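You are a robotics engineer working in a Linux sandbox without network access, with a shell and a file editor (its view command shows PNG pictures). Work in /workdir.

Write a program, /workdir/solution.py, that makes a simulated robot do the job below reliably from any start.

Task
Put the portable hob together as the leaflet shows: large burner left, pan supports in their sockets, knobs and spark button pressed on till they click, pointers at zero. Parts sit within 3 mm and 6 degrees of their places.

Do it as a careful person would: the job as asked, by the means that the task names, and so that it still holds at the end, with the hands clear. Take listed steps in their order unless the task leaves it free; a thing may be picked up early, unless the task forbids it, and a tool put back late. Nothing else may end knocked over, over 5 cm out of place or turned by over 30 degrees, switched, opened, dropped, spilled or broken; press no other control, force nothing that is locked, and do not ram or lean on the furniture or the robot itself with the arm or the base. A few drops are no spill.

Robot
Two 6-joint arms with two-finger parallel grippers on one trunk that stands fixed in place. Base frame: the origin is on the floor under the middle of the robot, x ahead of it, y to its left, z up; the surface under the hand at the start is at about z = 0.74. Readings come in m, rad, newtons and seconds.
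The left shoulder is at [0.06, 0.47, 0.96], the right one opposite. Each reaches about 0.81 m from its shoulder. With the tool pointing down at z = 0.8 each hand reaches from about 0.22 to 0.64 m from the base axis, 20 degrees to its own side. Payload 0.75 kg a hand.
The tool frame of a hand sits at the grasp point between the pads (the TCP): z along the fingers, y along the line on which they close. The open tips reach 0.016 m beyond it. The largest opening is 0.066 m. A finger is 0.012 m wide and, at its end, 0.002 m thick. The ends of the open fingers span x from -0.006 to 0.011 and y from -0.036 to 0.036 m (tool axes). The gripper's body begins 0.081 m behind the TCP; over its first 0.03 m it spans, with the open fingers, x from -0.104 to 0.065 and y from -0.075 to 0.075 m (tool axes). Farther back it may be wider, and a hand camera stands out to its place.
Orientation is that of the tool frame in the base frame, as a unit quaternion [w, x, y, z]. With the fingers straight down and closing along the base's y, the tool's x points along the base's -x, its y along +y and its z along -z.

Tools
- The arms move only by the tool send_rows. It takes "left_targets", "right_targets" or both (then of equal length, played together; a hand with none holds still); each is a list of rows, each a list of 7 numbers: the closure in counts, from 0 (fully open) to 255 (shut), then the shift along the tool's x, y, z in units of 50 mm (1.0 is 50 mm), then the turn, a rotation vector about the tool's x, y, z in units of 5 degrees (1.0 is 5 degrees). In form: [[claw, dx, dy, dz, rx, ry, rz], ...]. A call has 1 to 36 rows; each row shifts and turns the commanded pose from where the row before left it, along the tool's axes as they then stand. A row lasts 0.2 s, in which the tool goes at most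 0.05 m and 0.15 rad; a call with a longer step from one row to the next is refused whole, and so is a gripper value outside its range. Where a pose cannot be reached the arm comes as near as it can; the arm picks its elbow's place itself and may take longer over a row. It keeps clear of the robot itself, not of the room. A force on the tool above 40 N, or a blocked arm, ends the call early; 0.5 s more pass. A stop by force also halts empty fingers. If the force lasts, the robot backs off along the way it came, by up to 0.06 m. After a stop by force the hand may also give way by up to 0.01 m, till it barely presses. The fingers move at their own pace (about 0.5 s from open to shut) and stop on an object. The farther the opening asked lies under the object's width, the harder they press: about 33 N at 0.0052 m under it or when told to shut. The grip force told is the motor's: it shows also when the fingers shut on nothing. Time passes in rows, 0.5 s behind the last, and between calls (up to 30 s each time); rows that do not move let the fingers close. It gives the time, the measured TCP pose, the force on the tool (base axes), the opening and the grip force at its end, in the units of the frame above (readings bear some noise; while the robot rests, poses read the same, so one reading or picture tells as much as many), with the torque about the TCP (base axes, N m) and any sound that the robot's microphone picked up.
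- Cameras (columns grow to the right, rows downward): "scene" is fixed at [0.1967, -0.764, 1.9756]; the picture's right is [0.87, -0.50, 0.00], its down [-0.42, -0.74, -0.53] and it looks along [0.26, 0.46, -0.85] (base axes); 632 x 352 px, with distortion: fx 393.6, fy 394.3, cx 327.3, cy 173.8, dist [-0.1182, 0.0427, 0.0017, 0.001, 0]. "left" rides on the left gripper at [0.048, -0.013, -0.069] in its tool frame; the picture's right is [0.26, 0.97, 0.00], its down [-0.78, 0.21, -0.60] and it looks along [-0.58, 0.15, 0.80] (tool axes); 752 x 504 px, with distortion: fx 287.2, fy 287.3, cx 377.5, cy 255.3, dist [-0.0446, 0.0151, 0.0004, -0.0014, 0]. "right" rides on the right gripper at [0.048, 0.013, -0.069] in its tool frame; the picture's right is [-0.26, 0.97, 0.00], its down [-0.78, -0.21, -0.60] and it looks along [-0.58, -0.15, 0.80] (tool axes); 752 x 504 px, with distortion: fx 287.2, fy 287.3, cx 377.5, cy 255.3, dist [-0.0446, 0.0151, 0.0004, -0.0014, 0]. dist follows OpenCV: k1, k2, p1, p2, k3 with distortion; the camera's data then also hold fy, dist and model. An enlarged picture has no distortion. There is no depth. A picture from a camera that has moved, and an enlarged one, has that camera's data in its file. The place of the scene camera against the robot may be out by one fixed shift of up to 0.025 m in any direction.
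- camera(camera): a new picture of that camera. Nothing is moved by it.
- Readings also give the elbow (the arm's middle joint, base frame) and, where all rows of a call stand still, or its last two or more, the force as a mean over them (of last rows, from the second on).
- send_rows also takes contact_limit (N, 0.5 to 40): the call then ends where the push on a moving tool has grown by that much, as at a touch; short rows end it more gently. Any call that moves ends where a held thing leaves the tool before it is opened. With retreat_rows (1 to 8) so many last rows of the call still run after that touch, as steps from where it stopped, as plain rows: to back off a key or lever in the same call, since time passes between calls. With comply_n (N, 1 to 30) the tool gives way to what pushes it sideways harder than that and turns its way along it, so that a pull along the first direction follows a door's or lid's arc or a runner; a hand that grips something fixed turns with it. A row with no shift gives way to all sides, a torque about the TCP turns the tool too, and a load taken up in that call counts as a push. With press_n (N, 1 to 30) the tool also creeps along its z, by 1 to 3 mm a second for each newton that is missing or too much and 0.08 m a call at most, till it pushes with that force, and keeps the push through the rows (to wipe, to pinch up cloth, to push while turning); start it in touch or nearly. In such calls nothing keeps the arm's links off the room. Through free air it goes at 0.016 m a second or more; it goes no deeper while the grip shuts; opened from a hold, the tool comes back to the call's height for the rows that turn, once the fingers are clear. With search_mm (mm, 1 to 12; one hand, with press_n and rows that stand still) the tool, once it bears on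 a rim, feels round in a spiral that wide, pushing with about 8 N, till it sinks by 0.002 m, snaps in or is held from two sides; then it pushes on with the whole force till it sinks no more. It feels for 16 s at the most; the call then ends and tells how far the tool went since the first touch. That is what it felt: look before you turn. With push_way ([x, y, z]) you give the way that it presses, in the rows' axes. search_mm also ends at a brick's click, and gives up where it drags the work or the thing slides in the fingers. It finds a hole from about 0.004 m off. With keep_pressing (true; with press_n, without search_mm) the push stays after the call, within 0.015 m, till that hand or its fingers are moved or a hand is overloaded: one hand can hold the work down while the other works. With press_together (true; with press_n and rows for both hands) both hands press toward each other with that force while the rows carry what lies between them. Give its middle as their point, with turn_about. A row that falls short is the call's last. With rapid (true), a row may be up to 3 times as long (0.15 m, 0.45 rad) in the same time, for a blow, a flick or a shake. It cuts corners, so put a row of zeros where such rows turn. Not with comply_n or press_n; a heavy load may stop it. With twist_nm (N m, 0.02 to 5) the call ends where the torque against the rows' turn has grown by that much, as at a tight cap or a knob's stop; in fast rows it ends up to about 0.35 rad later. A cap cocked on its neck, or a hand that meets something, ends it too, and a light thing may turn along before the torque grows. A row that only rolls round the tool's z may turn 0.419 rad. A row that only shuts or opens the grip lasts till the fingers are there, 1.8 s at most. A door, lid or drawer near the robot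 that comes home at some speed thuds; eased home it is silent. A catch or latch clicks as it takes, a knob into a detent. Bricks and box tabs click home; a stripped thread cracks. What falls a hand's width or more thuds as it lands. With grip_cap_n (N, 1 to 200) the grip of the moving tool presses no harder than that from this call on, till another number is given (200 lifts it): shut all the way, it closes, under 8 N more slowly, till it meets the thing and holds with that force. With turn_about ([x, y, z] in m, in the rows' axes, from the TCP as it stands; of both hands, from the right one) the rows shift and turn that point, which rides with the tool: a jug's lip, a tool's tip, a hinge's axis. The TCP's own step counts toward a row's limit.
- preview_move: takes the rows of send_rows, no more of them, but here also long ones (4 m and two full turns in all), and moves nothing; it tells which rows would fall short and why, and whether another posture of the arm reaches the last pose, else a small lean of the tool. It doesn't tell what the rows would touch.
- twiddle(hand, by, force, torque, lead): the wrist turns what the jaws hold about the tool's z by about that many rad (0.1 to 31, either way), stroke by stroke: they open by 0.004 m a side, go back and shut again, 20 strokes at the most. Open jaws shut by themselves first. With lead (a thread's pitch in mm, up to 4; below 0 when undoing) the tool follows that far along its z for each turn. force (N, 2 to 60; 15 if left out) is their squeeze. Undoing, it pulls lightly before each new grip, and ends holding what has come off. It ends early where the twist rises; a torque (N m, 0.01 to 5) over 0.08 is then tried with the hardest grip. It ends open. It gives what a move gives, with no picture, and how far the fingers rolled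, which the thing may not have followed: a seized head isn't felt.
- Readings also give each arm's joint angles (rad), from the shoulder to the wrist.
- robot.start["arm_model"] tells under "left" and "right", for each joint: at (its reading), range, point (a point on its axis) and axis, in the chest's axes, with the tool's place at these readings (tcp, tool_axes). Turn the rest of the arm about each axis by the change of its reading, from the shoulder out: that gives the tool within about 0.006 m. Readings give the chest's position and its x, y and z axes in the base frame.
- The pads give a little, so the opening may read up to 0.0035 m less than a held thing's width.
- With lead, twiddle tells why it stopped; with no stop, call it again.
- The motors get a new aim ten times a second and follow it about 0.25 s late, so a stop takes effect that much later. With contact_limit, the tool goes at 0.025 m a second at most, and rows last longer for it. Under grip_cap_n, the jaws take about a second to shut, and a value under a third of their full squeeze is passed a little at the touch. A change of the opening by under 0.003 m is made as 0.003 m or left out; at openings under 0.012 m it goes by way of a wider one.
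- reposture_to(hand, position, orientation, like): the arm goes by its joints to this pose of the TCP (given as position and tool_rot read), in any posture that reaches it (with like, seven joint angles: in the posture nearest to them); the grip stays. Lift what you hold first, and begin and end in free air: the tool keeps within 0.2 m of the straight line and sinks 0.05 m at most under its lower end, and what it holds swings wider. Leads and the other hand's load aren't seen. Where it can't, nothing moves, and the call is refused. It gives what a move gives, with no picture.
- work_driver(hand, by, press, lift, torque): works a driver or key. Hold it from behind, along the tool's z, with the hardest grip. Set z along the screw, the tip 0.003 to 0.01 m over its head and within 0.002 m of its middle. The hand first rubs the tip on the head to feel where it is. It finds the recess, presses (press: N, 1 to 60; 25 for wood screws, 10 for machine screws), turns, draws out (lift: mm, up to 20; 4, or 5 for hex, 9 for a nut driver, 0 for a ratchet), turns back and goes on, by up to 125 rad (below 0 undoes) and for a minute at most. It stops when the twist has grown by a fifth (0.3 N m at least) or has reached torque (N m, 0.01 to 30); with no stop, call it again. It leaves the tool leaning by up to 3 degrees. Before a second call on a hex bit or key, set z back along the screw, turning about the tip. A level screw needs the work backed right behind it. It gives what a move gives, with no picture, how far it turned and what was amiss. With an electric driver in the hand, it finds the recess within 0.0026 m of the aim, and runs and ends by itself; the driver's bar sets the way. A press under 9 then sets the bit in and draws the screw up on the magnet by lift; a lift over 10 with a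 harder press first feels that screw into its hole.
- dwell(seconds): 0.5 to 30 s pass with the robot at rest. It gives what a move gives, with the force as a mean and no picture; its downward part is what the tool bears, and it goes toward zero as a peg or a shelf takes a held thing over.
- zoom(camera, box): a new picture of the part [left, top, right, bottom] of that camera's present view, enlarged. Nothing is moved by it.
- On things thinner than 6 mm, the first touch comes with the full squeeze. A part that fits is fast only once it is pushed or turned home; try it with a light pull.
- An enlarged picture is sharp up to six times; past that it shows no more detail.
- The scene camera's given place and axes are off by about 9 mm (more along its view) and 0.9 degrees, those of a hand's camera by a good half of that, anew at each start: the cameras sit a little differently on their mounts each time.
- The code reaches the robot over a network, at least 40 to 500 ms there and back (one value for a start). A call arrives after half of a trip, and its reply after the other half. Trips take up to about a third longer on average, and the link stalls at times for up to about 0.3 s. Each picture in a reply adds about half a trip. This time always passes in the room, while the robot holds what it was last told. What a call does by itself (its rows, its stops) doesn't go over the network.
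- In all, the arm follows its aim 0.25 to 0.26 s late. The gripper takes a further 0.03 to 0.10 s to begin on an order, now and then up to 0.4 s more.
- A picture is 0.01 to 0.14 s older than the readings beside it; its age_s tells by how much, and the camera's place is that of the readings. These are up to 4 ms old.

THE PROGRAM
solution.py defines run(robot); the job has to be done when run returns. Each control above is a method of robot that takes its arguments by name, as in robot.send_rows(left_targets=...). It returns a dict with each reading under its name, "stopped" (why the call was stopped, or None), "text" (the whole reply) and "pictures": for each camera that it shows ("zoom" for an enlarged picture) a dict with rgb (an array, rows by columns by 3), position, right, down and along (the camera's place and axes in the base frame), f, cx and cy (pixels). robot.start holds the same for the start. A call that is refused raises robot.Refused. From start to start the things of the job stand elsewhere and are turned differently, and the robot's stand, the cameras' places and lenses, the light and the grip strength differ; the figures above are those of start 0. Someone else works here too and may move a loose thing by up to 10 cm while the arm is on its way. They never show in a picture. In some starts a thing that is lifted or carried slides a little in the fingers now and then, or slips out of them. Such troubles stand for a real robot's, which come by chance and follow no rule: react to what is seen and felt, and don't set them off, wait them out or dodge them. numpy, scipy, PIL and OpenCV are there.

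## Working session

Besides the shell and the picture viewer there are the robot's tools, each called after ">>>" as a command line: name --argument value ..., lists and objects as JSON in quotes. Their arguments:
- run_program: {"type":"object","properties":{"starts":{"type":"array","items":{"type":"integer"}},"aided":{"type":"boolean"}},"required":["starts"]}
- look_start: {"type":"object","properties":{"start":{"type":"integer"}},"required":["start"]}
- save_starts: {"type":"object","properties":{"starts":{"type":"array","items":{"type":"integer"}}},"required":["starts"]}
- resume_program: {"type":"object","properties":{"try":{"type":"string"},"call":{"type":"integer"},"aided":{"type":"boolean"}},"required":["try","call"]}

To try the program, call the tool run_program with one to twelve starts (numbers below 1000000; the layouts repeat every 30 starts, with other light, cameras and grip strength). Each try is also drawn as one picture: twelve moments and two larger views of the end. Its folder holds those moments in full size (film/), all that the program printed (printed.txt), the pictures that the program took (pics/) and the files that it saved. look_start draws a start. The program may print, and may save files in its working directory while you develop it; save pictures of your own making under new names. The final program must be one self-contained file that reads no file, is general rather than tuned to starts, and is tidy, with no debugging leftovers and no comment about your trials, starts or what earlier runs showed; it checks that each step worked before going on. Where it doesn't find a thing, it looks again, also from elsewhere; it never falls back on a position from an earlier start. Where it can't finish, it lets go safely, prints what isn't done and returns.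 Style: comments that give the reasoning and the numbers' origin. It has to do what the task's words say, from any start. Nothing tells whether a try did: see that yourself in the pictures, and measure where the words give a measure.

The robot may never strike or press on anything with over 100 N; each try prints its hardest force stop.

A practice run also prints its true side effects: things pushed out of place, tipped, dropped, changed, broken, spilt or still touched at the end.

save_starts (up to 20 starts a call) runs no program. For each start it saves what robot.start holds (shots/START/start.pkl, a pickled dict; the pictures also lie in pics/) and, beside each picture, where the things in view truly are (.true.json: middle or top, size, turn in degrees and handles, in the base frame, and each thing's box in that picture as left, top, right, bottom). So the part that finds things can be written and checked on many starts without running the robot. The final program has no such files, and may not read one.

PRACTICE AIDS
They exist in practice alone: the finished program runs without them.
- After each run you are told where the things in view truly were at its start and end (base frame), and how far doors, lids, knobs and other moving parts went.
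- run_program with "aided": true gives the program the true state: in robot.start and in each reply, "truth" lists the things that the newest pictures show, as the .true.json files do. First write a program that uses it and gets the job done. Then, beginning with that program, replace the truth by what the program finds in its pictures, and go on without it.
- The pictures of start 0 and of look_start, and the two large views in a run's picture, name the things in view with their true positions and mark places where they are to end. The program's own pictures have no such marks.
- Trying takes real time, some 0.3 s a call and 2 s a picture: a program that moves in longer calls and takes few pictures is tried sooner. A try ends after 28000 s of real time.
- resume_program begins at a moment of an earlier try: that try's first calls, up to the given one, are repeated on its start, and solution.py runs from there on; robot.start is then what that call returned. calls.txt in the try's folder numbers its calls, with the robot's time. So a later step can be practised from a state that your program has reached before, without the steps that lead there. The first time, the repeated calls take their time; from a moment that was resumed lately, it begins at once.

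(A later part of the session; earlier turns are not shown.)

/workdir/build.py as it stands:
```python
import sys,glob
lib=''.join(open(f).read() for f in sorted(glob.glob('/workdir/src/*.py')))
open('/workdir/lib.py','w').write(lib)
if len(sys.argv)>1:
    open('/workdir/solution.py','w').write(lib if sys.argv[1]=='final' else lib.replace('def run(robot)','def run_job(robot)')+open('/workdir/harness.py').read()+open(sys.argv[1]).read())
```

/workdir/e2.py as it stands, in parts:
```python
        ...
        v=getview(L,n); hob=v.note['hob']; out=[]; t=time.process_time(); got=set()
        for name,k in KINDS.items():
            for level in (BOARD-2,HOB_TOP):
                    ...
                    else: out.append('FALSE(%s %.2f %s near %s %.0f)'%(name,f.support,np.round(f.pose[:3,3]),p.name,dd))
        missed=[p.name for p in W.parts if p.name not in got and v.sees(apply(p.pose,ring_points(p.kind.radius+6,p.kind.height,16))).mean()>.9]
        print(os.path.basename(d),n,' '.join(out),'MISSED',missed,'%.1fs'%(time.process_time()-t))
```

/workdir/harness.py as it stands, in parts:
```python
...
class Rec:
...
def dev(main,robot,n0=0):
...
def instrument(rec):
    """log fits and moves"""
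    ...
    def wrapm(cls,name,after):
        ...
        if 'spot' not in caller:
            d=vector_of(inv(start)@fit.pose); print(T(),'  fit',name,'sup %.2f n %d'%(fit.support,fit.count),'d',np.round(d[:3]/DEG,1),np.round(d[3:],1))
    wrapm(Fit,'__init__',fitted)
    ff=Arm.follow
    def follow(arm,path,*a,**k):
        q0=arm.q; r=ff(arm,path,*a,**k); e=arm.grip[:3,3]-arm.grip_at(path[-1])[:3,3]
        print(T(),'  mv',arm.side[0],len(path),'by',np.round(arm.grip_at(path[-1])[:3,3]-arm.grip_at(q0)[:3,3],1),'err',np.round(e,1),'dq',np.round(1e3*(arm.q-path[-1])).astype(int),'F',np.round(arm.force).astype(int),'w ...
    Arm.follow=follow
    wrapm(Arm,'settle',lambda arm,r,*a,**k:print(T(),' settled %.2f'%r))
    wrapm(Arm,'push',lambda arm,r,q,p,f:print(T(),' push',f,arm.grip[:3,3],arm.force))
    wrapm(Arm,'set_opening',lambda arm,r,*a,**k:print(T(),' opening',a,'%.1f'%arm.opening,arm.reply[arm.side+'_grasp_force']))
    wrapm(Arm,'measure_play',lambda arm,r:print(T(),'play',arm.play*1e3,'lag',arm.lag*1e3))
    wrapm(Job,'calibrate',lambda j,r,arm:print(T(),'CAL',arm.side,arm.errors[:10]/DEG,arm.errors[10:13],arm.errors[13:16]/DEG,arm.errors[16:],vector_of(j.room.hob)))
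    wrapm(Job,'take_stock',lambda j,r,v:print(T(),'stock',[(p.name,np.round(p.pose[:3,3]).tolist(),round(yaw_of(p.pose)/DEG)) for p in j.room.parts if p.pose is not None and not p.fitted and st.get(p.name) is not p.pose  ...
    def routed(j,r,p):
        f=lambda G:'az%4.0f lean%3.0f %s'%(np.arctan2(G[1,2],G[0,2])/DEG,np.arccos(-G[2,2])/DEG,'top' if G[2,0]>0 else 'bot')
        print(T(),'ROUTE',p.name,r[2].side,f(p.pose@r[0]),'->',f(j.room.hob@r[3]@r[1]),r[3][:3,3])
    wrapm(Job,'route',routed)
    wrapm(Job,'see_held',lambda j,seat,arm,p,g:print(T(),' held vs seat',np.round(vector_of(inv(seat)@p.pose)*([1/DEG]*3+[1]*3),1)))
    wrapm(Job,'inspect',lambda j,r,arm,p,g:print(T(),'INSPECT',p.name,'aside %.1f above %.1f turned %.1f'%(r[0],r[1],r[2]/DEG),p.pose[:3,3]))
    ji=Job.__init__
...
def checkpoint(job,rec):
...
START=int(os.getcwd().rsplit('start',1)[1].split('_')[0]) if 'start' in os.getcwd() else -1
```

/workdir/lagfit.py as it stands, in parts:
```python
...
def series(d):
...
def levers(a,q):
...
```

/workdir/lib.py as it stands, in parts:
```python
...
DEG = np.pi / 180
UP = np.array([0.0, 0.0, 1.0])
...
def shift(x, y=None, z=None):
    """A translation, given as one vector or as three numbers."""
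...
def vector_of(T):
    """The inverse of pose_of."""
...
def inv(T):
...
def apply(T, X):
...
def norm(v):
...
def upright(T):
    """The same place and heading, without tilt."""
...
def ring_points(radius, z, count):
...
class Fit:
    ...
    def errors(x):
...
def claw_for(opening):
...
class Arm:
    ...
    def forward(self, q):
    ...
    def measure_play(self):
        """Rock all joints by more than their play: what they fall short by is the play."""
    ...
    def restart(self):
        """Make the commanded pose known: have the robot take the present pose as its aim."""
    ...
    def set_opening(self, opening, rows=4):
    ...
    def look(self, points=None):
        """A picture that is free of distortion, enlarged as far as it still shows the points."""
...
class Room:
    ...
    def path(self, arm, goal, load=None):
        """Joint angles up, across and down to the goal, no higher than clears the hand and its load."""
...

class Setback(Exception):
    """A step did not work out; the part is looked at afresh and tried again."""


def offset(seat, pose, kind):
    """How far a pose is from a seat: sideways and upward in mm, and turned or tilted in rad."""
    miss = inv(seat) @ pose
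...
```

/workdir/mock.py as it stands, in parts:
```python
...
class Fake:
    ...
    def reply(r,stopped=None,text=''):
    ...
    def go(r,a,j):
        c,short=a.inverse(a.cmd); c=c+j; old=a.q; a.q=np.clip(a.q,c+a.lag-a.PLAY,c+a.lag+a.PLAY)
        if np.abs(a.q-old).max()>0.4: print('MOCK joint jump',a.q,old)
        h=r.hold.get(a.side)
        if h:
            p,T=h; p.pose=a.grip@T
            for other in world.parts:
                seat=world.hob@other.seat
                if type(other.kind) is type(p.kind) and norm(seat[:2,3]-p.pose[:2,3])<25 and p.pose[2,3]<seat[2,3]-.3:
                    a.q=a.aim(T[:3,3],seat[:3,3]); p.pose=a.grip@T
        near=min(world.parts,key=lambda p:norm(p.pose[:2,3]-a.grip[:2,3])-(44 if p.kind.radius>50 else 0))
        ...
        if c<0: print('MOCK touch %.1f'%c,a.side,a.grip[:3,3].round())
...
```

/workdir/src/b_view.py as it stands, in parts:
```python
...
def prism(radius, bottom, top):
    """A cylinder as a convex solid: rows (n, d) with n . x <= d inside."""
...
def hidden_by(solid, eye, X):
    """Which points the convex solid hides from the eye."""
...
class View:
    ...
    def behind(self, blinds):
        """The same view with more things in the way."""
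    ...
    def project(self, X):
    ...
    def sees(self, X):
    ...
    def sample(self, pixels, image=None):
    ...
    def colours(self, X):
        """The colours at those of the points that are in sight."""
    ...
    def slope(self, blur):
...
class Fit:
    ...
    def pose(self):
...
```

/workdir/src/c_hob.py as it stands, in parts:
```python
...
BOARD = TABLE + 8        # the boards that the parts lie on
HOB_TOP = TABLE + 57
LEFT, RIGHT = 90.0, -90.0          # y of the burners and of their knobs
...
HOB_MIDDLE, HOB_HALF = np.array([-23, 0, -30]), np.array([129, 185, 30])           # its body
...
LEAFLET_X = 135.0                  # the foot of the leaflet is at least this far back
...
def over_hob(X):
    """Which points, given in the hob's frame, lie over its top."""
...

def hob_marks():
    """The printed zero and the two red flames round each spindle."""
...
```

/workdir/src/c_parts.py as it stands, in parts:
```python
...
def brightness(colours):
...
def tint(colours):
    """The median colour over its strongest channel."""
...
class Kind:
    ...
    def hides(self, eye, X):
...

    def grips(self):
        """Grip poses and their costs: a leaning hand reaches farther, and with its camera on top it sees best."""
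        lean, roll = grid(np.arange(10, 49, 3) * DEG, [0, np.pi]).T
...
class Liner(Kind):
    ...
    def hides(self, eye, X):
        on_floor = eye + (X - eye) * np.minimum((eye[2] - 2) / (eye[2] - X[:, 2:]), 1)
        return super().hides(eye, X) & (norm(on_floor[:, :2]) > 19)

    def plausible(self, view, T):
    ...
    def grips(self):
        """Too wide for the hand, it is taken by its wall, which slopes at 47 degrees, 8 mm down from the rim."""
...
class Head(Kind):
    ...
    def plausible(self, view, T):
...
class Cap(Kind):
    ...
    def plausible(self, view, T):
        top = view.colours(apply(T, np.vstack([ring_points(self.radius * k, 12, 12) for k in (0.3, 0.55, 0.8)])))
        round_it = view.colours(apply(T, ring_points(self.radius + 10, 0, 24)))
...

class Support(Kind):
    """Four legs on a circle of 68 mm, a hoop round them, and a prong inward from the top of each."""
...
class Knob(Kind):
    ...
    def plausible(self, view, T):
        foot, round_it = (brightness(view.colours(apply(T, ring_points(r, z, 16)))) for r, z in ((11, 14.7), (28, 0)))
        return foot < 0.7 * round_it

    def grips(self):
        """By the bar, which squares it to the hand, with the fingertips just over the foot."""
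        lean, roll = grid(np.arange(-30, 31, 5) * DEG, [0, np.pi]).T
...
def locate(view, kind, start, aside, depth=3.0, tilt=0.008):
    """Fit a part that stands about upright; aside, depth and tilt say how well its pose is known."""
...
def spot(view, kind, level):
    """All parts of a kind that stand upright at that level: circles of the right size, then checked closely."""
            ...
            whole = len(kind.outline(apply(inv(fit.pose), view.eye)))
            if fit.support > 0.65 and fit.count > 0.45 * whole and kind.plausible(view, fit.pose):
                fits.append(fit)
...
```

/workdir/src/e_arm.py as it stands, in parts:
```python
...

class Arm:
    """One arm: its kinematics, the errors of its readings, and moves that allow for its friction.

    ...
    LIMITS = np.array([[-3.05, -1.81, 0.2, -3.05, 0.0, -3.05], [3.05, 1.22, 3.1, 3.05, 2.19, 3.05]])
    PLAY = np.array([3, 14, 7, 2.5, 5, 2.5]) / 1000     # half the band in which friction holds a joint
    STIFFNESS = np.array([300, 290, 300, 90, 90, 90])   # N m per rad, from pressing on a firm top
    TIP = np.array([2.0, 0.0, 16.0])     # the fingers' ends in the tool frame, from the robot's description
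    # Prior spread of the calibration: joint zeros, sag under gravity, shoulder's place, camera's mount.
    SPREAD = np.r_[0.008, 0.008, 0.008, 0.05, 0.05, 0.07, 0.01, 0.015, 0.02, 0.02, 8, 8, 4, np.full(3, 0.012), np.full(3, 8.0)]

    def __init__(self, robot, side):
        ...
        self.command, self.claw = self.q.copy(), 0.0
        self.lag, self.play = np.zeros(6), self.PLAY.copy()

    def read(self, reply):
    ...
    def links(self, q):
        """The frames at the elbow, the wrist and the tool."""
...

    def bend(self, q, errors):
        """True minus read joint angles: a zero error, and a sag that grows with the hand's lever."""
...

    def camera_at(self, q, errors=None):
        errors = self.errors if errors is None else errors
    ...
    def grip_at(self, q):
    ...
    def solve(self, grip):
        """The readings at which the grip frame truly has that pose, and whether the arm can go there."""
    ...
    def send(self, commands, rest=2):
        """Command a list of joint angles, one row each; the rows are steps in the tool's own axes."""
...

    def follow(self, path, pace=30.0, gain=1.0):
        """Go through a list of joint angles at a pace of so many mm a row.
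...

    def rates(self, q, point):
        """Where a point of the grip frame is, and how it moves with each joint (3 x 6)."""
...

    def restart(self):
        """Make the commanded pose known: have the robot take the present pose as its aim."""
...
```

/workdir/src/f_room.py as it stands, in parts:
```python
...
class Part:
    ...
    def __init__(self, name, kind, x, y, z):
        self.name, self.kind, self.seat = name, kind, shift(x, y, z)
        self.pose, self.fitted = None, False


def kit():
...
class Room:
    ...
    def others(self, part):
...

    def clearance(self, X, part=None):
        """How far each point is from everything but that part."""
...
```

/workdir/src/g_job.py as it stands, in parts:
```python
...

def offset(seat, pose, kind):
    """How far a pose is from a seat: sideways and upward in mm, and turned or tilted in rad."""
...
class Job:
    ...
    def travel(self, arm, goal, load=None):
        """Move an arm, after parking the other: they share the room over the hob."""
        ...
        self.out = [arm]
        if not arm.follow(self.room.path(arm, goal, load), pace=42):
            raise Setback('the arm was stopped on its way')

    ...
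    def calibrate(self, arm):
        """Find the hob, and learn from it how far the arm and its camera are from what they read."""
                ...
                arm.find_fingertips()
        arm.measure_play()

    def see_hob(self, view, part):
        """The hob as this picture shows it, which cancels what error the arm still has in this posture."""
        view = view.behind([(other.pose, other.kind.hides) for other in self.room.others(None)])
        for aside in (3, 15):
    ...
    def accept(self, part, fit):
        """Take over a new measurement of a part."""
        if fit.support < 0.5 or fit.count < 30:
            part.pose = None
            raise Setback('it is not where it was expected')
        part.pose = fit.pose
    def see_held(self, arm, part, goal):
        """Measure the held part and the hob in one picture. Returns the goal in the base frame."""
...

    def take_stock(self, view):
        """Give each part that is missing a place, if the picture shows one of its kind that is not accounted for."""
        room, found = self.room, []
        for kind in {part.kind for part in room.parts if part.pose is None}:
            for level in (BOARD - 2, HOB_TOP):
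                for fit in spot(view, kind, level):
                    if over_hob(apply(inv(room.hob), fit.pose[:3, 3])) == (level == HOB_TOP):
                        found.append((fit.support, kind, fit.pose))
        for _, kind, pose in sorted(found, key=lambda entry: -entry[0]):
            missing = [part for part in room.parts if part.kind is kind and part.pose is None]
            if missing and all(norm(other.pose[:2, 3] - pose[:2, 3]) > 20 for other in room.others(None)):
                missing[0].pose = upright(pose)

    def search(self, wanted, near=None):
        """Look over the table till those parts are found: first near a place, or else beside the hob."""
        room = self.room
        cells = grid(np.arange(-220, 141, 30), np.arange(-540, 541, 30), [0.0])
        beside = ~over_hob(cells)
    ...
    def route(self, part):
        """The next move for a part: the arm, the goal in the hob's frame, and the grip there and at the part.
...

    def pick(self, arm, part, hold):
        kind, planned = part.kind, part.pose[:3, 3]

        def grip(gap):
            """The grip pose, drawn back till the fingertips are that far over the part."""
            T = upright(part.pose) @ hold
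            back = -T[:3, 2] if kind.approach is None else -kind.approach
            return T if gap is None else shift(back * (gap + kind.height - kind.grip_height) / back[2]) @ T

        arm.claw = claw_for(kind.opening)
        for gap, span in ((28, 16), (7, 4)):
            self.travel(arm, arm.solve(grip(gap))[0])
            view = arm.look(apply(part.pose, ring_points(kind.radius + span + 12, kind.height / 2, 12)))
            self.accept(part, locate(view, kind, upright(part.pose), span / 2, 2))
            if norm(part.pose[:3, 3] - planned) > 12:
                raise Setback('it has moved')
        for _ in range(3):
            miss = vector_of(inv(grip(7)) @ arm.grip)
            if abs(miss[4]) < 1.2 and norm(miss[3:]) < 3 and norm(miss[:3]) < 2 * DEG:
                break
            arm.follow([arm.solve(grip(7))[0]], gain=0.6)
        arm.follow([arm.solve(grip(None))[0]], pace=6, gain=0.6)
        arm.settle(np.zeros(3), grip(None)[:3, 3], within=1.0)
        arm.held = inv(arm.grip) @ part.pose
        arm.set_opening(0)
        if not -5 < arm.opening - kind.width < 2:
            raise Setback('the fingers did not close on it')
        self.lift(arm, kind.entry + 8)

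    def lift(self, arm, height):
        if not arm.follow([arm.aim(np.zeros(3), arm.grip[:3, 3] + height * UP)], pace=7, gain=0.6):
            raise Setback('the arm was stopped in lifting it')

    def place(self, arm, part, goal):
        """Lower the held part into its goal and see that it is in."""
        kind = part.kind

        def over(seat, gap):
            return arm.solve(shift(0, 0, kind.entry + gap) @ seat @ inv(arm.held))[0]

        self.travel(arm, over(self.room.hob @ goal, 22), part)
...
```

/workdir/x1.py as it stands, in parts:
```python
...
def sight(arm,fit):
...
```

```bash
cd /workdir && cat > lagfit3.py <<'EOF'
from lagfit import *
d=glob.glob('/workdir/runs/014_start7*')[0]; A,D=series(d); a=A['left']; prev=None
for x in D['left']:
    lv=levers(a,x['q']); play=np.array([1.1,25*lv[1],6.8,2.1,3.7,3.2]); r=1e3*(x['q']-x['c'])-lv*[0,36.5,24,34,15,0]+x['way']*play
    T0=a.forward(x['q']);T1=a.forward(x['q']-r/1e3)
    print(x['n'],np.round(x['q'],2),x['way'].astype(int),np.round(r).astype(int),np.round((T0-T1)[:3,3],1),np.round(vector_of(inv(T1)@T0)[:3]/DEG,2))
EOF
python lagfit3.py
```

```text
3 [-0.18 -0.34  1.99  0.02  1.4  -0.18] [ 1 -1  1  1 -1  1] [ 6 -2  6  2 -8  8] [ 0.3  1.9 -1.2] [-0.1  -0.24  0.17]
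25 [-0.76  0.9   0.63 -0.31  1.11 -1.79] [-1  1 -1 -1 -1 -1] [-3 -5  6  1 -3  3] [-1.7 -1.   1.4] [0.07 0.06 0.36]
27 [-0.95  0.64  1.25  0.4   0.59  1.12] [-1 -1  1  1 -1  1] [ 3 -3 -3  2  2 -1] [1.9 0.8 2.8] [-0.22  0.16 -0.19]
28 [-1.03  0.52  1.53  0.71  0.36  2.37] [-1 -1  1  1 -1  1] [ 0 -3 -1 12  0 -4] [ 1.  -0.1  2.6] [0.16 0.38 0.37]
31 [-1.17  0.97  0.51  0.52  1.31  2.23] [-1  1 -1 -1  1 -1] [ -2  -4  14   3  -4 -11] [-1.1  0.5 -1.7] [ 0.2  -0.06 -0.21]
33 [-1.26  0.75  1.12  0.94  0.96  0.97] [-1 -1  1  1 -1 -1] [ 3 -7  6 -2 -3  3] [1.3 1.4 2.1] [-0.03 -0.06 -0.06]
35 [-0.8   0.56  1.46 -0.66  0.53 -1.01] [ 1 -1  1 -1 -1 -1] [-1  1 -4 -1 -3 -1] [ 1.1 -1.1  1.3] [ 0.34 -0.06  0.  ]
36 [-0.76  0.55  1.49 -0.8   0.5  -1.17] [ 1  0  0 -1 -1 -1] [  0  17  -7 -11  -3   7] [ 1.2 -1.5 -6.4] [-0.23  0.02 -0.33]
38 [-1.16  0.66  1.18  0.67  0.8  -2.51] [-1  1 -1  1  1 -1] [ 1  6 -2  5 -2 -6] [ 1.  -0.5 -2.1] [ 0.07 -0.12 -0.1 ]
40 [-1.15  0.69  1.19  0.68  0.81 -2.51] [1 0 0 0 0 0] [  0 -17  -3   5  -7  -9] [ 1.3 -2.6 12.6] [ 1.34  0.59 -0.87]
41 [-1.17  0.64  1.16  0.65  0.78 -2.52] [-1 -1 -1 -1 -1 -1] [ 1 -5  3 -6 -4  3] [-0.3  0.1  1.8] [ 0.03  0.31 -0.15]
42 [-1.15  0.69  1.2   0.68  0.82 -2.51] [1 1 1 1 1 1] [-1 -5  6  7  0 -6] [-0.1  1.   1.4] [ 0.2  -0.19  0.  ]
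43 [-1.17  0.65  1.16  0.65  0.79 -2.52] [-1 -1 -1 -1 -1 -1] [-1 -3  3 -6  0 -2] [-1.3  0.2  0.2] [-0.2   0.15 -0.3 ]
44 [-0.3   0.05  1.9  -0.45  1.07 -1.66] [ 1 -1  1 -1  1  1] [ 5 -3  4 -1  5  9] [-1.   2.1  0.2] [-0.16  0.    0.24]
46 [-0.4   0.66  0.87  0.16  1.69  1.04] [-1  1 -1  1  1  1] [  3   7 -11   2   8   6] [ 1.2  1.5 -0.5] [0.17 0.24 0.16]
48 [-0.2  -0.39  2.01  0.08  1.41 -0.17] [ 1 -1  1 -1 -1 -1] [ 2 -7 11 -1 -6  1] [-1.7  0.6 -1.5] [ 0.05 -0.1  -0.01]
52 [-0.53  1.06  0.71  0.26  1.09  2.58] [-1  1 -1  1 -1  1] [ 3  2  0  1 -5 -1] [ 1.5  1.6 -1.1] [ 0.02  0.15 -0.16]
54 [-0.28  1.01  0.83 -0.51  1.03  2.83] [ 0  1  1 -1 -1  1] [  3   5 -18   8   9  -5] [2.9 2.2 2.1] [0.16 0.29 0.09]
56 [-0.4   0.88  1.07 -0.19  0.76  2.89] [-1 -1  1  1 -1  1] [ 1 -3  2 -1 -4  4] [0.8 0.2 1.7] [-0.11  0.29  0.12]
58 [-0.4   0.87  1.11 -0.04  0.58 -0.58] [ 0  1  1  0 -1  0] [ 1  1  0  2 -4 -5] [ 0.8  0.8 -0.6] [-0.01 -0.18 -0.23]
59 [-0.4   0.87  1.11 -0.04  0.58 -0.58] [0 0 0 0 0 0] [  1 -15  -6   2  -1  -5] [ 4.1 -0.7 12.2] [ 0.64 -1.08 -0.19]
61 [-0.52  1.04  0.69  0.33  1.01 -0.58] [-1  1 -1  1  1  0] [ 1 -7 15 -3 -8  0] [-0.8  0.6 -0.2] [ 0.17  0.07 -0.01]
63 [-0.44  1.11  0.48 -0.02  1.48 -0.72] [ 1  1 -1 -1  1 -1] [  1  10 -21  -1  13   3] [0.7 0.2 0.3] [-0.04  0.12  0.15]
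65 [-0.27  1.09  0.64 -0.53  1.39  0.84] [ 0  1  1 -1 -1  1] [ 0 -3  0  6 -1 -6] [0.9 0.8 1.4] [-0.38  0.06 -0.17]
67 [-0.44  0.69  1.38 -0.2   0.64  0.52] [-1 -1  1  1 -1 -1] [ 4 -4  7 -8 -5 11] [0.2 1.5 0.8] [ 0.06 -0.25  0.02]
69 [-0.66  0.82  1.14  0.53  0.95 -0.33] [ 0  1  0  1  0 -1] [ 2  0  2 -2  8  5] [-0.8  2.8 -0.9] [-0.12  0.62  0.14]
71 [-0.74  1.15  0.54  0.65  1.57 -2.53] [ 0  1  0  1  0 -1] [  5   6 -14  -1   8   3] [1.8 2.4 0.3] [-0.22 -0.18 -0.33]
73 [-0.63  0.43  1.8  -0.03  0.82 -2.4 ] [ 1 -1  1 -1 -1  1] [-2  4 -4  1  0  0] [ 0.5 -1.2 -0.7] [0.04 0.   0.17]
75 [-0.9   0.36  2.1   1.11  0.53 -2.55] [-1 -1  1  1 -1 -1] [  2   1  -8 -12   1  12] [ 1.6 -1.2  1. ] [-0.02  0.09 -0.19]
77 [-0.98  0.69  1.51  0.65  1.29 -3.  ] [ 0  1  0  0  0 -1] [ 3 -4  2  3  1 -1] [1.2 1.5 1.6] [ 0.1  -0.08 -0.21]
79 [-0.41  0.4   2.06 -0.94  0.65 -2.75] [ 0  1  1 -1 -1  1] [ 2 -3  0  4  2  0] [0.4 0.6 1. ] [0.01 0.03 0.14]
81 [-0.56  0.35  2.02 -0.42  0.54 -2.82] [-1 -1 -1  1 -1 -1] [ 3  3 -3 -3  0  1] [ 1.5  0.3 -0.3] [-0.03  0.08 -0.26]
83 [-0.5   0.38  2.02 -0.17  0.43 -2.65] [ 1  1  0  1 -1  1] [ 2 -4  1 -3 11  6] [-1.4  1.2  0.8] [-0.26 -0.38  0.09]
85 [-0.84  0.52  1.84  0.9   0.82 -2.69] [ 0  1  0  1 -1 -1] [ 3  1 -7  4 -3 -5] [ 3.  -1.5  1.6] [ 0.43  0.16 -0.48]
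87 [-0.71  0.89  1.02  0.36  1.62 -2.45] [ 1  1 -1 -1  1  1] [-2 -8 14  2 -6  2] [-1.6  0.6  0.5] [ 0.12 -0.07  0.36]
89 [-0.63  0.38  1.97  0.54  0.39 -0.75] [ 1 -1  1  1 -1  1] [ -2  -7  -2 -13   9  24] [-0.4 -0.6  3.2] [0.02 0.04 0.64]
91 [-0.56  0.48  1.76  0.18  0.7  -1.15] [ 1  1 -1 -1  1 -1] [ 2 -2 -1 -5  9  9] [-0.6  1.1  1. ] [-0.26  0.25  0.17]
93 [-0.45  0.65  1.43 -0.15  0.91 -1.4 ] [ 1  1 -1 -1  1 -1] [ 7 -3  0  1  6  3] [1.  3.5 1.3] [-0.15 -0.06 -0.14]
95 [-0.78  0.87  1.07  0.54  1.35 -1.88] [ 0  1  0  1  0 -1] [-1 -2 14  2  3 -1] [-3.   2.7 -2.4] [-0.69 -0.23  0.37]
97 [-0.36  0.68  1.44 -0.5   1.02 -2.96] [ 0  1  1 -1 -1  1] [ 1  0  2 -1  2  6] [-0.7  0.9 -0.6] [-0.04 -0.19  0.18]
99 [-0.65  0.48  1.88  0.85  0.31 -1.86] [ 0  1  1  1 -1 -1] [ 4  1 -5  5 -1 -6] [2.8 0.3 1.3] [ 0.21 -0.26 -0.33]
101 [-0.35  0.6   1.65 -0.74  0.68  0.76] [ 0  1  0 -1 -1  1] [ 2  0 -9  1  2  3] [ 3.  -0.3  2.4] [-0.05 -0.38  0.33]
```

```bash
cd /workdir && python - <<'EOF'
p='src/e_arm.py'; s=open(p).read()
def cut(a,b,new=''):
    global s
    i=s.index(a); j=s.index(b,i); s=s[:i]+new+s[j:]
cut("    PLAY = np.array","    STIFFNESS",'''    # From comparing commands with readings: how far a joint hangs below its command, per m of the hand's
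    # lever; half the band in which friction holds it (the shoulder's grows with the lever); and its scatter.
    SAG = np.array([0, 36, 24, 34, 15, 0]) / 1000
    PLAY, PLAY_PER_LEVER = np.array([[1.1, 0, 6.8, 2.1, 3.7, 3.2], [0, 25, 0, 0, 0, 0]]) / 1000
    SCATTER = np.array([1.2, 3, 6, 4, 4, 4]) / 1000
''')
s=s.replace("np.r_[0.008, 0.008, 0.008, 0.05,","np.r_[0.008, 0.02, 0.008, 0.05,")
s=s.replace("        self.lag, self.play = np.zeros(6), self.PLAY.copy()\n","        self.drift = np.zeros(6)     # what the joints lately were off beyond sag and play\n")
cut("    def bend(self","    def camera_at",'''    def levers(self, q):
        """The lever in m that a weight in the hand has about each joint."""
        elbow, wrist, tool = self.links(q)
        joints = [(elbow[..., :3, 1], self.shoulder), (elbow[..., :3, 1], elbow[..., :3, 3]),
                  (wrist[..., :3, 0], wrist[..., :3, 3]), (wrist[..., :3, 1], wrist[..., :3, 3])]
        levers = [np.cross(tool[..., :3, 3] - place, axis)[..., 2] / 1000 for axis, place in joints]
        return np.insert(np.stack(levers, -1), [0, 4], 0, axis=-1)

    def bend(self, q, errors):
        """True minus read joint angles: a zero error, and a give that grows with the lever."""
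        return errors[:6] + np.r_[0, errors[6:10], 0] * self.levers(q)

''')
cut("    def follow(self","    def rates",'''    def command_for(self, q, way):
        """The command that brings the joints to q when they move that way (1, -1, or 0 to stay put)."""
        levers = self.levers(q)
        return q + way * (self.PLAY + self.PLAY_PER_LEVER * np.abs(levers)) - self.SAG * levers - self.drift

    def follow(self, path, pace=10.0, gain=0.6):
        """Go through a list of joint angles at a pace of so many mm a row.

        Where the fingertips end up corrects the drift, by that gain. The drift changes from place
        to place, so a long way starts without it.
        """
        commands, start = [], self.q
        self.drift *= np.exp(-(norm(path[-1] - start) / 0.6) ** 2)
        for end in path:
            fine = self.forward(np.linspace(start, end, 9))
            steps = 8 * np.abs(vector_of(inv(fine[:-1]) @ fine[1:]))
            rows = max(norm(steps[:, 3:]).max() / pace, norm(steps[:, :3]).max() / 0.11, np.abs(end - start).max() / 0.15)
            commands += list(self.command_for(np.linspace(start, end, int(rows) + 2), np.clip((end - start) / self.SCATTER, -1, 1)))
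            start = end
        if not self.send(commands):
            raise Setback('the arm was stopped: %s' % self.reply['stopped'])
        self.drift += gain * np.clip(self.q - self.aim(self.grip_at(start)[:3, 3]), -0.02, 0.02)

''')
cut("    def rates","    def restart",'''    def rates(self, q):
        """Where the fingertips are, and how they move with each joint (3 x 6)."""
        places = self.grip_at(q + 1e-4 * np.eye(7, 6, -1))[:, :3, 3]
        return places[0], (places[1:] - places[0]).T / 1e-4

    def aim(self, place):
        """The joint angles that bring the fingertips to a place, with the wrist as it stands."""
        q = self.q.copy()
        for _ in range(4):
            here, rates = self.rates(q)
            q[:3] += np.linalg.solve(rates[:, :3], place - here)
        return q

    def push(self, q, force):
        """Bear down from q with so many N: each soft joint is commanded beyond its place by its share of the load."""
        turns = self.rates(q)[1].T @ (-force * UP) / 1000 / self.STIFFNESS
        return self.send(list(np.linspace(self.command, self.command_for(q, np.clip(turns / 0.01, -1, 1)) + turns, 4)[1:]), rest=3)

''')
s=s.replace('''class Arm:
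    """One arm''','''class Setback(Exception):
    """A step did not work out; the part is looked at afresh and tried again."""


class Arm:
    """One arm''')
open(p,'w').write(s)

p='src/c_parts.py'; s=open(p).read()
cut("        top = view.colours(apply(T, np.vstack([ring_points(self.radius * k, 12, 12)","class Support",'''        """Dark, grey and smooth: other round things have edges inside."""
        X = apply(T, np.vstack([ring_points(self.radius * k, 12, 16) for k in (0.15, 0.3, 0.45, 0.6, 0.75)]))
        top, round_it = view.colours(X), view.colours(apply(T, ring_points(self.radius + 10, 0, 24)))
        if not (tint(top).min() > 0.7 and brightness(top) < 0.85 * brightness(round_it)):
            return False
        return np.mean(norm(view.sample(view.project(X[view.sees(X)]), view.slope(1)))) < 0.43


''')
cut("        foot, round_it = (brightness(view.colours(apply(T, ring_points(r, z, 16))))","    def grips(self):\n        \"\"\"By the bar",'''        foot, round_it = (brightness(view.colours(apply(T, ring_points(r, z, 16)))) for r, z in ((11, 14.7), (28, 0)))
        pointer = view.colours(apply(T, ring_points(9, 27.4, 36)))
        return foot < 0.55 * round_it and pointer.max(initial=0) > 2.5 * foot

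''')
s=s.replace("if fit.support > 0.65 and fit.count > 0.45 * whole and kind.plausible(view, fit.pose):","sound = fit.support > 0.65 and fit.count > 0.45 * whole and abs(fit.pose[2, 3] - level) < 10\n            if sound and kind.plausible(view, fit.pose):")
open(p,'w').write(s)
EOF
python build.py; sed -i 's/for name,k in KINDS.items():/for name,k in [(n,KINDS[n]) for n in ("Cap29","Cap22","Knob18")]:/; s/ and v.sees/ and p.kind.__class__ in (Cap,Knob) and v.sees/' e2.py; python e2.py
```

```text
013_start0 45 Knob18:1.00 Knob18:1.00 MISSED [] 2.8s
013_start0 47  MISSED [] 2.3s
013_start0 50 Cap29:0.75 Cap22:0.70 FALSE(Cap22 0.68 [ 827. -361.  746.] near small burner cap 178) MISSED [] 2.8s
013_start0 52 Cap22:0.90 MISSED [] 2.4s
013_start0 54 Cap29:0.83 Cap22:0.90 MISSED [] 2.6s
013_start0 56 Cap29:0.79 Cap22:0.83 MISSED [] 2.9s
013_start0 59 Knob18:1.00 Knob18:0.91 MISSED [] 2.8s
013_start1 44 Knob18:1.00 Knob18:0.96 MISSED [] 3.3s
013_start1 46 FALSE(Cap29 0.78 [584. 180. 746.] near large burner head 14) Knob18:1.00 MISSED [] 2.7s
013_start1 49 Cap29:0.89 Cap22:0.82 FALSE(Knob18 0.69 [ 581. -364.  748.] near large flame ring 15) MISSED [] 3.0s
013_start1 51 Cap22:0.90 MISSED [] 2.8s
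013_start1 53 Cap29:0.79 MISSED [] 2.3s
013_start2 44 Knob18:1.00 Knob18:1.00 MISSED [] 2.8s
013_start2 47 Knob18:1.00 Knob18:1.00 MISSED ['small burner cap'] 2.8s
013_start2 49 Knob18:0.94 Knob18:1.00 MISSED [] 3.0s
013_start2 52 Cap29:0.89 Cap22:0.77 MISSED [] 2.9s
013_start2 54 Cap22:0.89 MISSED [] 2.5s
013_start2 56  MISSED ['large burner cap'] 2.8s
013_start2 58 Cap29:0.71 Cap22:0.86 MISSED [] 2.8s
013_start2 60 Cap29:1.00 MISSED [] 2.6s
013_start4 44 Knob18:0.97 Knob18:1.00 MISSED [] 2.9s
013_start4 46 FALSE(Cap22 0.69 [508. 152. 744.] near right knob 8) Knob18:0.96 MISSED ['large burner cap', 'small burner cap'] 2.6s
013_start4 49 Cap29:0.88 Cap22:0.91 FALSE(Knob18 0.68 [ 575. -351.  750.] near large flame ring 10) MISSED [] 2.7s
013_start4 51 Cap29:0.87 MISSED ['small burner cap'] 2.3s
013_start4 53 Cap29:0.95 Cap22:0.91 MISSED [] 2.9s
014_start6 45 Knob18:1.00 Knob18:0.96 MISSED [] 2.7s
014_start6 48 Knob18:0.93 MISSED ['large burner cap', 'small burner cap'] 2.5s
014_start6 51 Cap29:0.93 MISSED ['small burner cap', 'left knob'] 3.0s
014_start7 45 Knob18:1.00 Knob18:0.95 MISSED [] 3.0s
014_start7 47 Knob18:1.00 MISSED ['small burner cap'] 2.5s
014_start7 50 Cap29:0.70 Cap22:0.84 MISSED [] 2.8s
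014_start8 44 Knob18:1.00 Knob18:1.00 MISSED [] 3.0s
014_start8 47 FALSE(Cap29 0.77 [597. 136. 746.] near large burner head 27) Knob18:1.00 Knob18:1.00 MISSED [] 2.4s
014_start8 49 Knob18:0.95 Knob18:1.00 MISSED [] 2.7s
014_start8 52 Cap29:0.76 Cap22:0.85 MISSED [] 3.0s
014_start9 44 Knob18:1.00 Knob18:1.00 MISSED [] 2.6s
014_start9 46  MISSED ['small burner cap'] 2.4s
014_start9 49  MISSED ['large burner cap'] 2.6s
014_start9 51 Cap29:0.85 Cap22:0.86 MISSED [] 2.9s
```

```bash
cd /workdir && python - <<'EOF'
def cut(a,b,new=''):
    global s
    i=s.index(a); j=s.index(b,i) if b else len(s); s=s[:i]+new+s[j:]
p='src/c_parts.py'; s=open(p).read()
s=s.replace("return super().hides(eye, X) & (norm(on_floor[:, :2]) > 19)","return super().hides(eye, X) & (norm(on_floor[:, :2]) > 19) & (X[:, 2] < norm(X[:, :2]).clip(47) - 43)")
open(p,'w').write(s)
p='src/c_hob.py'; s=open(p).read()
s=s.replace('''def hob_marks():''','''def hob_hides(eye, X):
    """Which points the hob's body and the burners' bosses hide from the eye."""
    body = np.c_[np.vstack([np.eye(3), -np.eye(3)]), np.r_[HOB_HALF + HOB_MIDDLE - [0, 0, 5], HOB_HALF - HOB_MIDDLE]]
    bosses = [hidden_by(prism(21, 0, 17), eye - [0, y, 0], X - [0, y, 0]) for y in (LEFT, RIGHT)]
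    return np.any([hidden_by(body, eye, X), *bosses], axis=0)


def hob_marks():''')
open(p,'w').write(s)

p='src/f_room.py'; s=open(p).read()
s=s.replace('''    def clearance(self''','''    def blinds(self, part=None):
        """All parts but that one, as things that block the sight."""
        return [(other.pose, other.kind.hides) for other in self.others(part)]

    def clearance(self''')
s=s.replace("        self.pose, self.fitted = None, False\n","        self.pose, self.fitted = None, False\n        self.lost_at = None         # where to look for it when its pose is not known\n")
open(p,'w').write(s)

p='src/g_job.py'; s=open(p).read()
cut("class Setback","def offset")
s=s.replace('''        if not arm.follow(self.room.path(arm, goal, load), pace=42):
            raise Setback('the arm was stopped on its way')''','''        arm.follow(self.room.path(arm, goal, load), pace=42, gain=0.5)''')
s=s.replace("        arm.measure_play()\n","")
s=s.replace("view = view.behind([(other.pose, other.kind.hides) for other in self.room.others(None)])","view = view.behind(self.room.blinds())")
s=s.replace("            part.pose = None\n            raise Setback('it is not where","            part.pose, part.lost_at = None, part.pose[:3, 3]\n            raise Setback('it is not where")
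cut("    def take_stock","    def search",'''    def take_stock(self, view):
        """Give each part that is missing a place, if the picture shows one of its kind that is not accounted for.

        Caps are plain discs, which many things resemble. They come last, when the others block the sight.
        """
        room = self.room
        for kind in sorted(dict.fromkeys(part.kind for part in room.parts), key=lambda kind: isinstance(kind, Cap)):
            missing = [part for part in room.parts if part.kind is kind and part.pose is None]
            for level in (BOARD - 2, HOB_TOP) if missing else ():
                fits = spot(view.behind(room.blinds() + [(room.hob, hob_hides)]), kind, level)
                for fit in sorted(fits, key=lambda fit: -fit.support):
                    place = apply(inv(room.hob), fit.pose[:3, 3])
                    taken = any(norm((other.pose - fit.pose)[:2, 3]) < 20 for other in room.others(None) if other.kind is kind)
                    if missing and not taken and over_hob(place) == (level == HOB_TOP) and place[0] < LEAFLET_X + 40:
                        missing.pop(0).pose = upright(fit.pose)

''')
cut("    def pick(self",None,'''    def pick(self, arm, part, hold):
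        kind, planned = part.kind, part.pose[:3, 3]

        def grip(gap):
            """The grip pose, drawn back till the fingertips are that far over the part."""
            T = upright(part.pose) @ hold
            back = -T[:3, 2] if kind.approach is None else -kind.approach
            return T if gap is None else shift(back * (gap + kind.height - kind.grip_height) / back[2]) @ T

        arm.claw = claw_for(kind.opening)
        for gap, span in ((28, 16), (9, 4)):
            self.travel(arm, arm.solve(grip(gap))[0])
            view = arm.look(apply(part.pose, ring_points(kind.radius + span + 12, kind.height / 2, 12)))
            self.accept(part, locate(view, kind, upright(part.pose), span / 2, 2))
            if norm(part.pose[:3, 3] - planned) > 12:
                raise Setback('it has moved')
        for gap, within in ((6, [4, 1.8, 7]), (None, [2.5, 1.8, 2.2])):
            for _ in range(4):
                if np.all(np.abs((inv(grip(gap)) @ arm.grip)[:3, 3]) < within):
                    break
                arm.follow([arm.solve(grip(gap))[0]], pace=6)
        arm.held = inv(arm.grip) @ part.pose
        arm.set_opening(0)
        if not -5 < arm.opening - kind.width < 2:
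            raise Setback('the fingers did not close on it')
        self.lift(arm, kind.entry + 8)

    def lift(self, arm, height):
        arm.follow([arm.aim(arm.grip[:3, 3] + height * UP)], pace=7, gain=0.3)

    def place(self, arm, part, goal):
        """Lower the held part into its goal and see that it is in.

        It comes down in steps, so that the shoulder's friction always pulls the same way.
        """
        kind = part.kind

        def over(gap):
            return arm.solve(shift(0, 0, kind.entry + gap) @ seat @ inv(arm.held))[0]

        seat = self.room.hob @ goal
        self.travel(arm, over(26), part)
        for _ in range(5):
            seat = self.see_held(arm, part, goal)
            for gap in (14, 5):
                arm.follow([over(gap)])
                seat = self.see_held(arm, part, goal)
            arm.follow([over(1.5), over(-kind.entry - 1)], pace=4, gain=0)
            seat = self.see_held(arm, part, goal)
            aside, above, turned = offset(seat, part.pose, kind)
            if aside < 2.5 and above < kind.entry - 2.5:
                return
            self.lift(arm, kind.entry + 22 - above)
        raise Setback('it does not go in')

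    def press(self, arm, part):
        start = arm.q
        for force in (8, 16, 24, 31):
            arm.push(start, force)
            if 'click' in arm.reply['text']:
                break
        arm.follow([arm.q], gain=0)

    def release(self, arm, part):
        """Open the fingers and draw them back clear of the part."""
        kind = part.kind
        arm.set_opening(kind.opening)
        arm.held = None
        back = -arm.grip[:3, 2] if kind.approach is None else -kind.approach
        rise = kind.height - kind.grip_height + 22
        arm.follow([arm.aim(arm.grip[:3, 3] + back * rise / back[2])], pace=8, gain=0.3)

    def inspect(self, arm, part, goal):
        """How far the part that was let go is from the goal."""
        view = arm.look(apply(self.room.hob @ goal, ring_points(85, 0, 12)))
        self.accept(part, locate(view, part.kind, part.pose, 2, 2, 0.03))
        return offset(self.see_hob(view, part) @ goal, part.pose, part.kind)

    def move(self, part):
        """One leg of a part's way to its seat."""
        start, end, arm, goal = self.route(part)
        self.pick(arm, part, start)
        self.place(arm, part, goal @ end @ inv(start))
        if part.kind.clicks and goal is part.seat:
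            self.press(arm, part)
        self.release(arm, part)
        aside, above, turned = self.inspect(arm, part, goal)
        part.fitted = goal is part.seat and aside < 2.2 and abs(above) < 2.2 and turned < 4.5 * DEG

    def prepare(self):
        for arm in self.arms:
            arm.restart()
        for arm in self.arms:
            self.calibrate(arm)
        self.search(self.room.parts)
''')
open(p,'w').write(s)

p='harness.py'; s=open(p).read()
s=s.replace("    wrapm(Arm,'settle',lambda arm,r,*a,**k:print(T(),' settled %.2f'%r))\n","")
s=s.replace("lambda arm,r,q,p,f:print","lambda arm,r,q,f:print")
s=s.replace("    wrapm(Arm,'measure_play',lambda arm,r:print(T(),'play',arm.play*1e3,'lag',arm.lag*1e3))\n","")
open(p,'w').write(s)
p='mock.py'; s=open(p).read()
s=s.replace("a.q=np.clip(a.q,c+a.lag-a.PLAY,c+a.lag+a.PLAY)","lv=a.levers(a.q); pl=a.PLAY+a.PLAY_PER_LEVER*abs(lv); a.q=np.clip(a.q,c+a.SAG*lv-pl,c+a.SAG*lv+pl)")
s=s.replace("a.q=a.aim(T[:3,3],seat[:3,3])","a.q=a.aim(a.grip[:3,3]+seat[:3,3]-p.pose[:3,3])")
open(p,'w').write(s)
EOF
cat > x4.py <<'EOF'
def main(robot):
    instrument(robot); job=Job(robot); job.prepare(); checkpoint(job,robot)
    sets={0:[0,1,8,9],1:[3,4,6,12],2:[2,5,7],3:[12,11,10,8]}
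    for i in sets[START%4]:
        part=job.room.parts[i]
        for leg in range(3):
            if part.fitted or part.pose is None: break
            try: job.move(part)
            except Setback as e:
                print('SETBACK',e); traceback.print_exc(file=sys.stdout)
                arm=job.out[0]; arm.look()
                if arm.held is not None: job.release(arm,part); break
            checkpoint(job,robot)
def run(robot): dev(main,robot)
EOF
python build.py x4.py && for s in 0 1 2 3; do python mock.py $s; grep -E "SETBACK|Error|MOCK" /tmp/mock/m_start$s/log.txt; done
```

```text
calls 152 cpu 34
start 0 time 307 calls 91 pics 59 not seated: ['small burner head', 'large burner head', 'large flame ring', 'small flame ring', 'large burner cap', 'small burner cap', 'right knob', 'spark button', 'left knob']
MOCK touch -0.7 right [ 542. -171.  801.]
calls 122 cpu 28
start 1 time 255 calls 74 pics 46 not seated: ['right drip liner', 'left drip liner', 'small burner head', 'small flame ring', 'small burner cap', 'left pan support', 'right pan support', 'right knob', 'spark button']
calls 120 cpu 31
start 2 time 244 calls 71 pics 47 not seated: ['right drip liner', 'left drip liner', 'large burner head', 'large flame ring', 'large burner cap', 'left pan support', 'right pan support', 'right knob', 'spark button', 'left knob']
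calls 146 cpu 39
start 3 time 293 calls 90 pics 54 not seated: ['right drip liner', 'left drip liner', 'small burner head', 'large burner head', 'large flame ring', 'small flame ring', 'large burner cap', 'small burner cap', 'right pan support']
```

>>> run_program --starts '[0,1,2,3]' --aided true

```text
start 0: the program ran to its end; ended at 287 s after 120 calls; force stops 0; side effects: none; picture: runs/015_start0/film.png
truly, at the start (base frame, m): portable hob middle [0.561, -0.106, 0.776], turned -87.0 degrees; drip liner middle [0.457, 0.29, 0.755], turned -89.0 degrees; large burner head middle [0.575, 0.168, 0.765], turned -89.0 degrees; large flame ring middle [0.567, -0.358, 0.756], turned -90.0 degrees; large burner cap middle [0.479, -0.358, 0.754], turned -90.0 degrees; pan support middle [0.442, -0.482, 0.779], turned -90.0 degrees; drip liner middle [0.617, 0.294, 0.755], turned -89.0 degrees; small burner head middle [0.66, 0.17, 0.765], turned -89.0 degrees; small flame ring middle [0.402, -0.358, 0.756], turned -90.0 degrees; small burner cap middle [0.649, -0.358, 0.754], turned -90.0 degrees; pan support middle [0.612, -0.482, 0.779], turned -90.0 degrees; hob knob middle [0.5, 0.161, 0.761], turned -64.0 degrees; hob knob middle [0.405, 0.159, 0.761], turned -129.0 degrees; spark button middle [0.452, 0.2, 0.757], turned -179.0 degrees; drip liner board middle [0.538, 0.247, 0.752], turned -89.0 degrees; pan support board middle [0.527, -0.44, 0.744], turned -90.0 degrees
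truly, at the end (base frame, m): portable hob middle [0.561, -0.106, 0.776], turned -87.0 degrees; drip liner middle [0.583, -0.014, 0.804], turned -166.0 degrees; large burner head middle [0.575, 0.168, 0.765], turned -89.0 degrees; large flame ring middle [0.567, -0.358, 0.756], turned -90.0 degrees; large burner cap middle [0.479, -0.358, 0.754], turned -90.0 degrees; pan support middle [0.592, -0.195, 0.828], turned -133.0 degrees; drip liner middle [0.582, -0.014, 0.808], turned -89.0 degrees; small burner head middle [0.66, 0.17, 0.765], turned -89.0 degrees; small flame ring middle [0.402, -0.358, 0.756], turned -90.0 degrees; small burner cap middle [0.649, -0.358, 0.754], turned -90.0 degrees; pan support middle [0.578, -0.011, 0.828], turned -42.0 degrees; hob knob middle [0.5, 0.161, 0.761], turned -64.0 degrees; hob knob middle [0.405, 0.159, 0.761], turned -129.0 degrees; spark button middle [0.452, 0.2, 0.757], turned -179.0 degrees; portable hob leaflet middle [0.829, -0.202, 0.873], turned -85.0 degrees; pan support board middle [0.527, -0.44, 0.744], turned -90.0 degrees
calls 120 cpu 54

start 1: the program ran to its end; ended at 284 s after 112 calls; force stops 0; side effects: none; picture: runs/015_start1/film.png
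truly, at the start (base frame, m): portable hob middle [0.526, -0.106, 0.776], turned -92.0 degrees; drip liner middle [0.468, 0.318, 0.755], turned -90.0 degrees; large burner head middle [0.584, 0.194, 0.765], turned -90.0 degrees; large flame ring middle [0.567, -0.358, 0.756], turned -90.0 degrees; large burner cap middle [0.479, -0.358, 0.754], turned -90.0 degrees; pan support middle [0.442, -0.482, 0.779], turned -90.0 degrees; drip liner middle [0.628, 0.319, 0.755], turned -90.0 degrees; small burner head middle [0.669, 0.195, 0.765], turned -90.0 degrees; small flame ring middle [0.402, -0.358, 0.756], turned -90.0 degrees; small burner cap middle [0.649, -0.358, 0.754], turned -90.0 degrees; pan support middle [0.612, -0.482, 0.779], turned -90.0 degrees; hob knob middle [0.509, 0.189, 0.761], turned -65.0 degrees; hob knob middle [0.414, 0.188, 0.761], turned -130.0 degrees; spark button middle [0.461, 0.228, 0.757], turned -180.0 degrees; drip liner board middle [0.548, 0.274, 0.752], turned -90.0 degrees; pan support board middle [0.527, -0.44, 0.744], turned -90.0 degrees
truly, at the end (base frame, m): portable hob middle [0.526, -0.106, 0.776], turned -92.0 degrees; drip liner middle [0.468, 0.318, 0.755], turned -90.0 degrees; large burner head middle [0.556, -0.018, 0.814], turned -57.0 degrees; large flame ring middle [0.548, -0.354, 0.756], turned -94.0 degrees; large burner cap middle [0.557, -0.018, 0.832], turned -138.0 degrees; pan support middle [0.442, -0.482, 0.779], turned -90.0 degrees; drip liner middle [0.628, 0.319, 0.755], turned -90.0 degrees; small burner head middle [0.669, 0.195, 0.765], turned -90.0 degrees; small flame ring middle [0.402, -0.358, 0.756], turned -90.0 degrees; small burner cap middle [0.649, -0.358, 0.754], turned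 -90.0 degrees; pan support middle [0.612, -0.482, 0.779], turned -90.0 degrees; hob knob middle [0.544, 0.232, 0.761], turned -66.0 degrees; hob knob middle [0.414, 0.188, 0.761], turned -130.0 degrees; spark button middle [0.461, 0.228, 0.757], turned -180.0 degrees; drip liner board middle [0.548, 0.274, 0.752], turned -90.0 degrees; pan support board middle [0.527, -0.44, 0.744], turned -90.0 degrees
calls 112 cpu 50

start 2: the program ran to its end; ended at 323 s after 159 calls; force stops 0; side effects: none; picture: runs/015_start2/film.png
truly, at the start (base frame, m): portable hob middle [0.558, -0.109, 0.776], turned -89.0 degrees; drip liner middle [0.459, 0.292, 0.755], turned -86.0 degrees; large burner head middle [0.582, 0.175, 0.765], turned -86.0 degrees; large flame ring middle [0.567, -0.358, 0.756], turned -90.0 degrees; large burner cap middle [0.479, -0.358, 0.754], turned -90.0 degrees; pan support middle [0.442, -0.482, 0.779], turned -90.0 degrees; drip liner middle [0.619, 0.302, 0.755], turned -86.0 degrees; small burner head middle [0.667, 0.18, 0.765], turned -86.0 degrees; small flame ring middle [0.402, -0.358, 0.756], turned -90.0 degrees; small burner cap middle [0.649, -0.358, 0.754], turned -90.0 degrees; pan support middle [0.612, -0.482, 0.779], turned -90.0 degrees; hob knob middle [0.507, 0.165, 0.761], turned -61.0 degrees; hob knob middle [0.412, 0.159, 0.761], turned -126.0 degrees; spark button middle [0.457, 0.202, 0.757], turned -176.0 degrees; drip liner board middle [0.542, 0.252, 0.752], turned -86.0 degrees; pan support board middle [0.527, -0.44, 0.744], turned -90.0 degrees
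truly, at the end (base frame, m): portable hob middle [0.558, -0.109, 0.776], turned -89.0 degrees; drip liner middle [0.459, 0.292, 0.755], turned -86.0 degrees; large burner head middle [0.582, 0.175, 0.765], turned -86.0 degrees; large flame ring middle [0.567, -0.358, 0.756], turned -90.0 degrees; large burner cap middle [0.479, -0.358, 0.754], turned -90.0 degrees; pan support middle [0.442, -0.482, 0.779], turned -90.0 degrees; drip liner middle [0.619, 0.302, 0.755], turned -86.0 degrees; small burner head middle [0.585, -0.198, 0.814], turned -104.0 degrees; small burner cap middle [0.586, -0.198, 0.842], turned -72.0 degrees; pan support middle [0.612, -0.482, 0.779], turned -90.0 degrees; hob knob middle [0.507, 0.165, 0.761], turned -61.0 degrees; hob knob middle [0.412, 0.159, 0.761], turned -126.0 degrees; spark button middle [0.457, 0.202, 0.757], turned -176.0 degrees; portable hob leaflet middle [0.841, -0.184, 0.873], turned -91.0 degrees; pan support board middle [0.527, -0.44, 0.744], turned -90.0 degrees; drip liner board middle [0.542, 0.252, 0.752], turned -86.0 degrees
calls 159 cpu 57

start 3: the program ran to its end; ended at 308 s after 135 calls; force stops 0; side effects: none; picture: runs/015_start3/film.png
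truly, at the start (base frame, m): portable hob middle [0.572, -0.106, 0.776], turned -88.0 degrees; drip liner middle [0.472, 0.307, 0.755], turned -87.0 degrees; large burner head middle [0.593, 0.187, 0.765], turned -87.0 degrees; large flame ring middle [0.567, -0.358, 0.756], turned -90.0 degrees; large burner cap middle [0.479, -0.358, 0.754], turned -90.0 degrees; pan support middle [0.442, -0.482, 0.779], turned -90.0 degrees; drip liner middle [0.632, 0.314, 0.755], turned -87.0 degrees; small burner head middle [0.678, 0.192, 0.765], turned -87.0 degrees; small flame ring middle [0.402, -0.358, 0.756], turned -90.0 degrees; small burner cap middle [0.649, -0.358, 0.754], turned -90.0 degrees; pan support middle [0.612, -0.482, 0.779], turned -90.0 degrees; hob knob middle [0.518, 0.179, 0.761], turned -62.0 degrees; hob knob middle [0.424, 0.174, 0.761], turned -127.0 degrees; spark button middle [0.469, 0.216, 0.757], turned -177.0 degrees; drip liner board middle [0.554, 0.266, 0.752], turned -87.0 degrees; pan support board middle [0.527, -0.44, 0.744], turned -90.0 degrees
truly, at the end (base frame, m): portable hob middle [0.572, -0.106, 0.776], turned -88.0 degrees; drip liner middle [0.472, 0.307, 0.755], turned -87.0 degrees; large burner head middle [0.593, 0.187, 0.765], turned -87.0 degrees; large flame ring middle [0.567, -0.358, 0.756], turned -90.0 degrees; large burner cap middle [0.479, -0.358, 0.754], turned -90.0 degrees; pan support middle [0.442, -0.482, 0.779], turned -90.0 degrees; drip liner middle [0.632, 0.314, 0.755], turned -87.0 degrees; small burner head middle [0.678, 0.192, 0.765], turned -87.0 degrees; small flame ring middle [0.402, -0.358, 0.756], turned -90.0 degrees; small burner cap middle [0.649, -0.358, 0.754], turned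 -90.0 degrees; pan support middle [0.595, -0.015, 0.828], turned -43.0 degrees; hob knob middle [0.549, 0.231, 0.761], turned -66.0 degrees; hob knob middle [0.475, -0.02, 0.812], turned -88.0 degrees; spark button middle [0.478, -0.11, 0.808], turned 80.0 degrees; drip liner board middle [0.554, 0.266, 0.752], turned -87.0 degrees; portable hob leaflet middle [0.847, -0.17, 0.873], turned -89.0 degrees
calls 135 cpu 59
```

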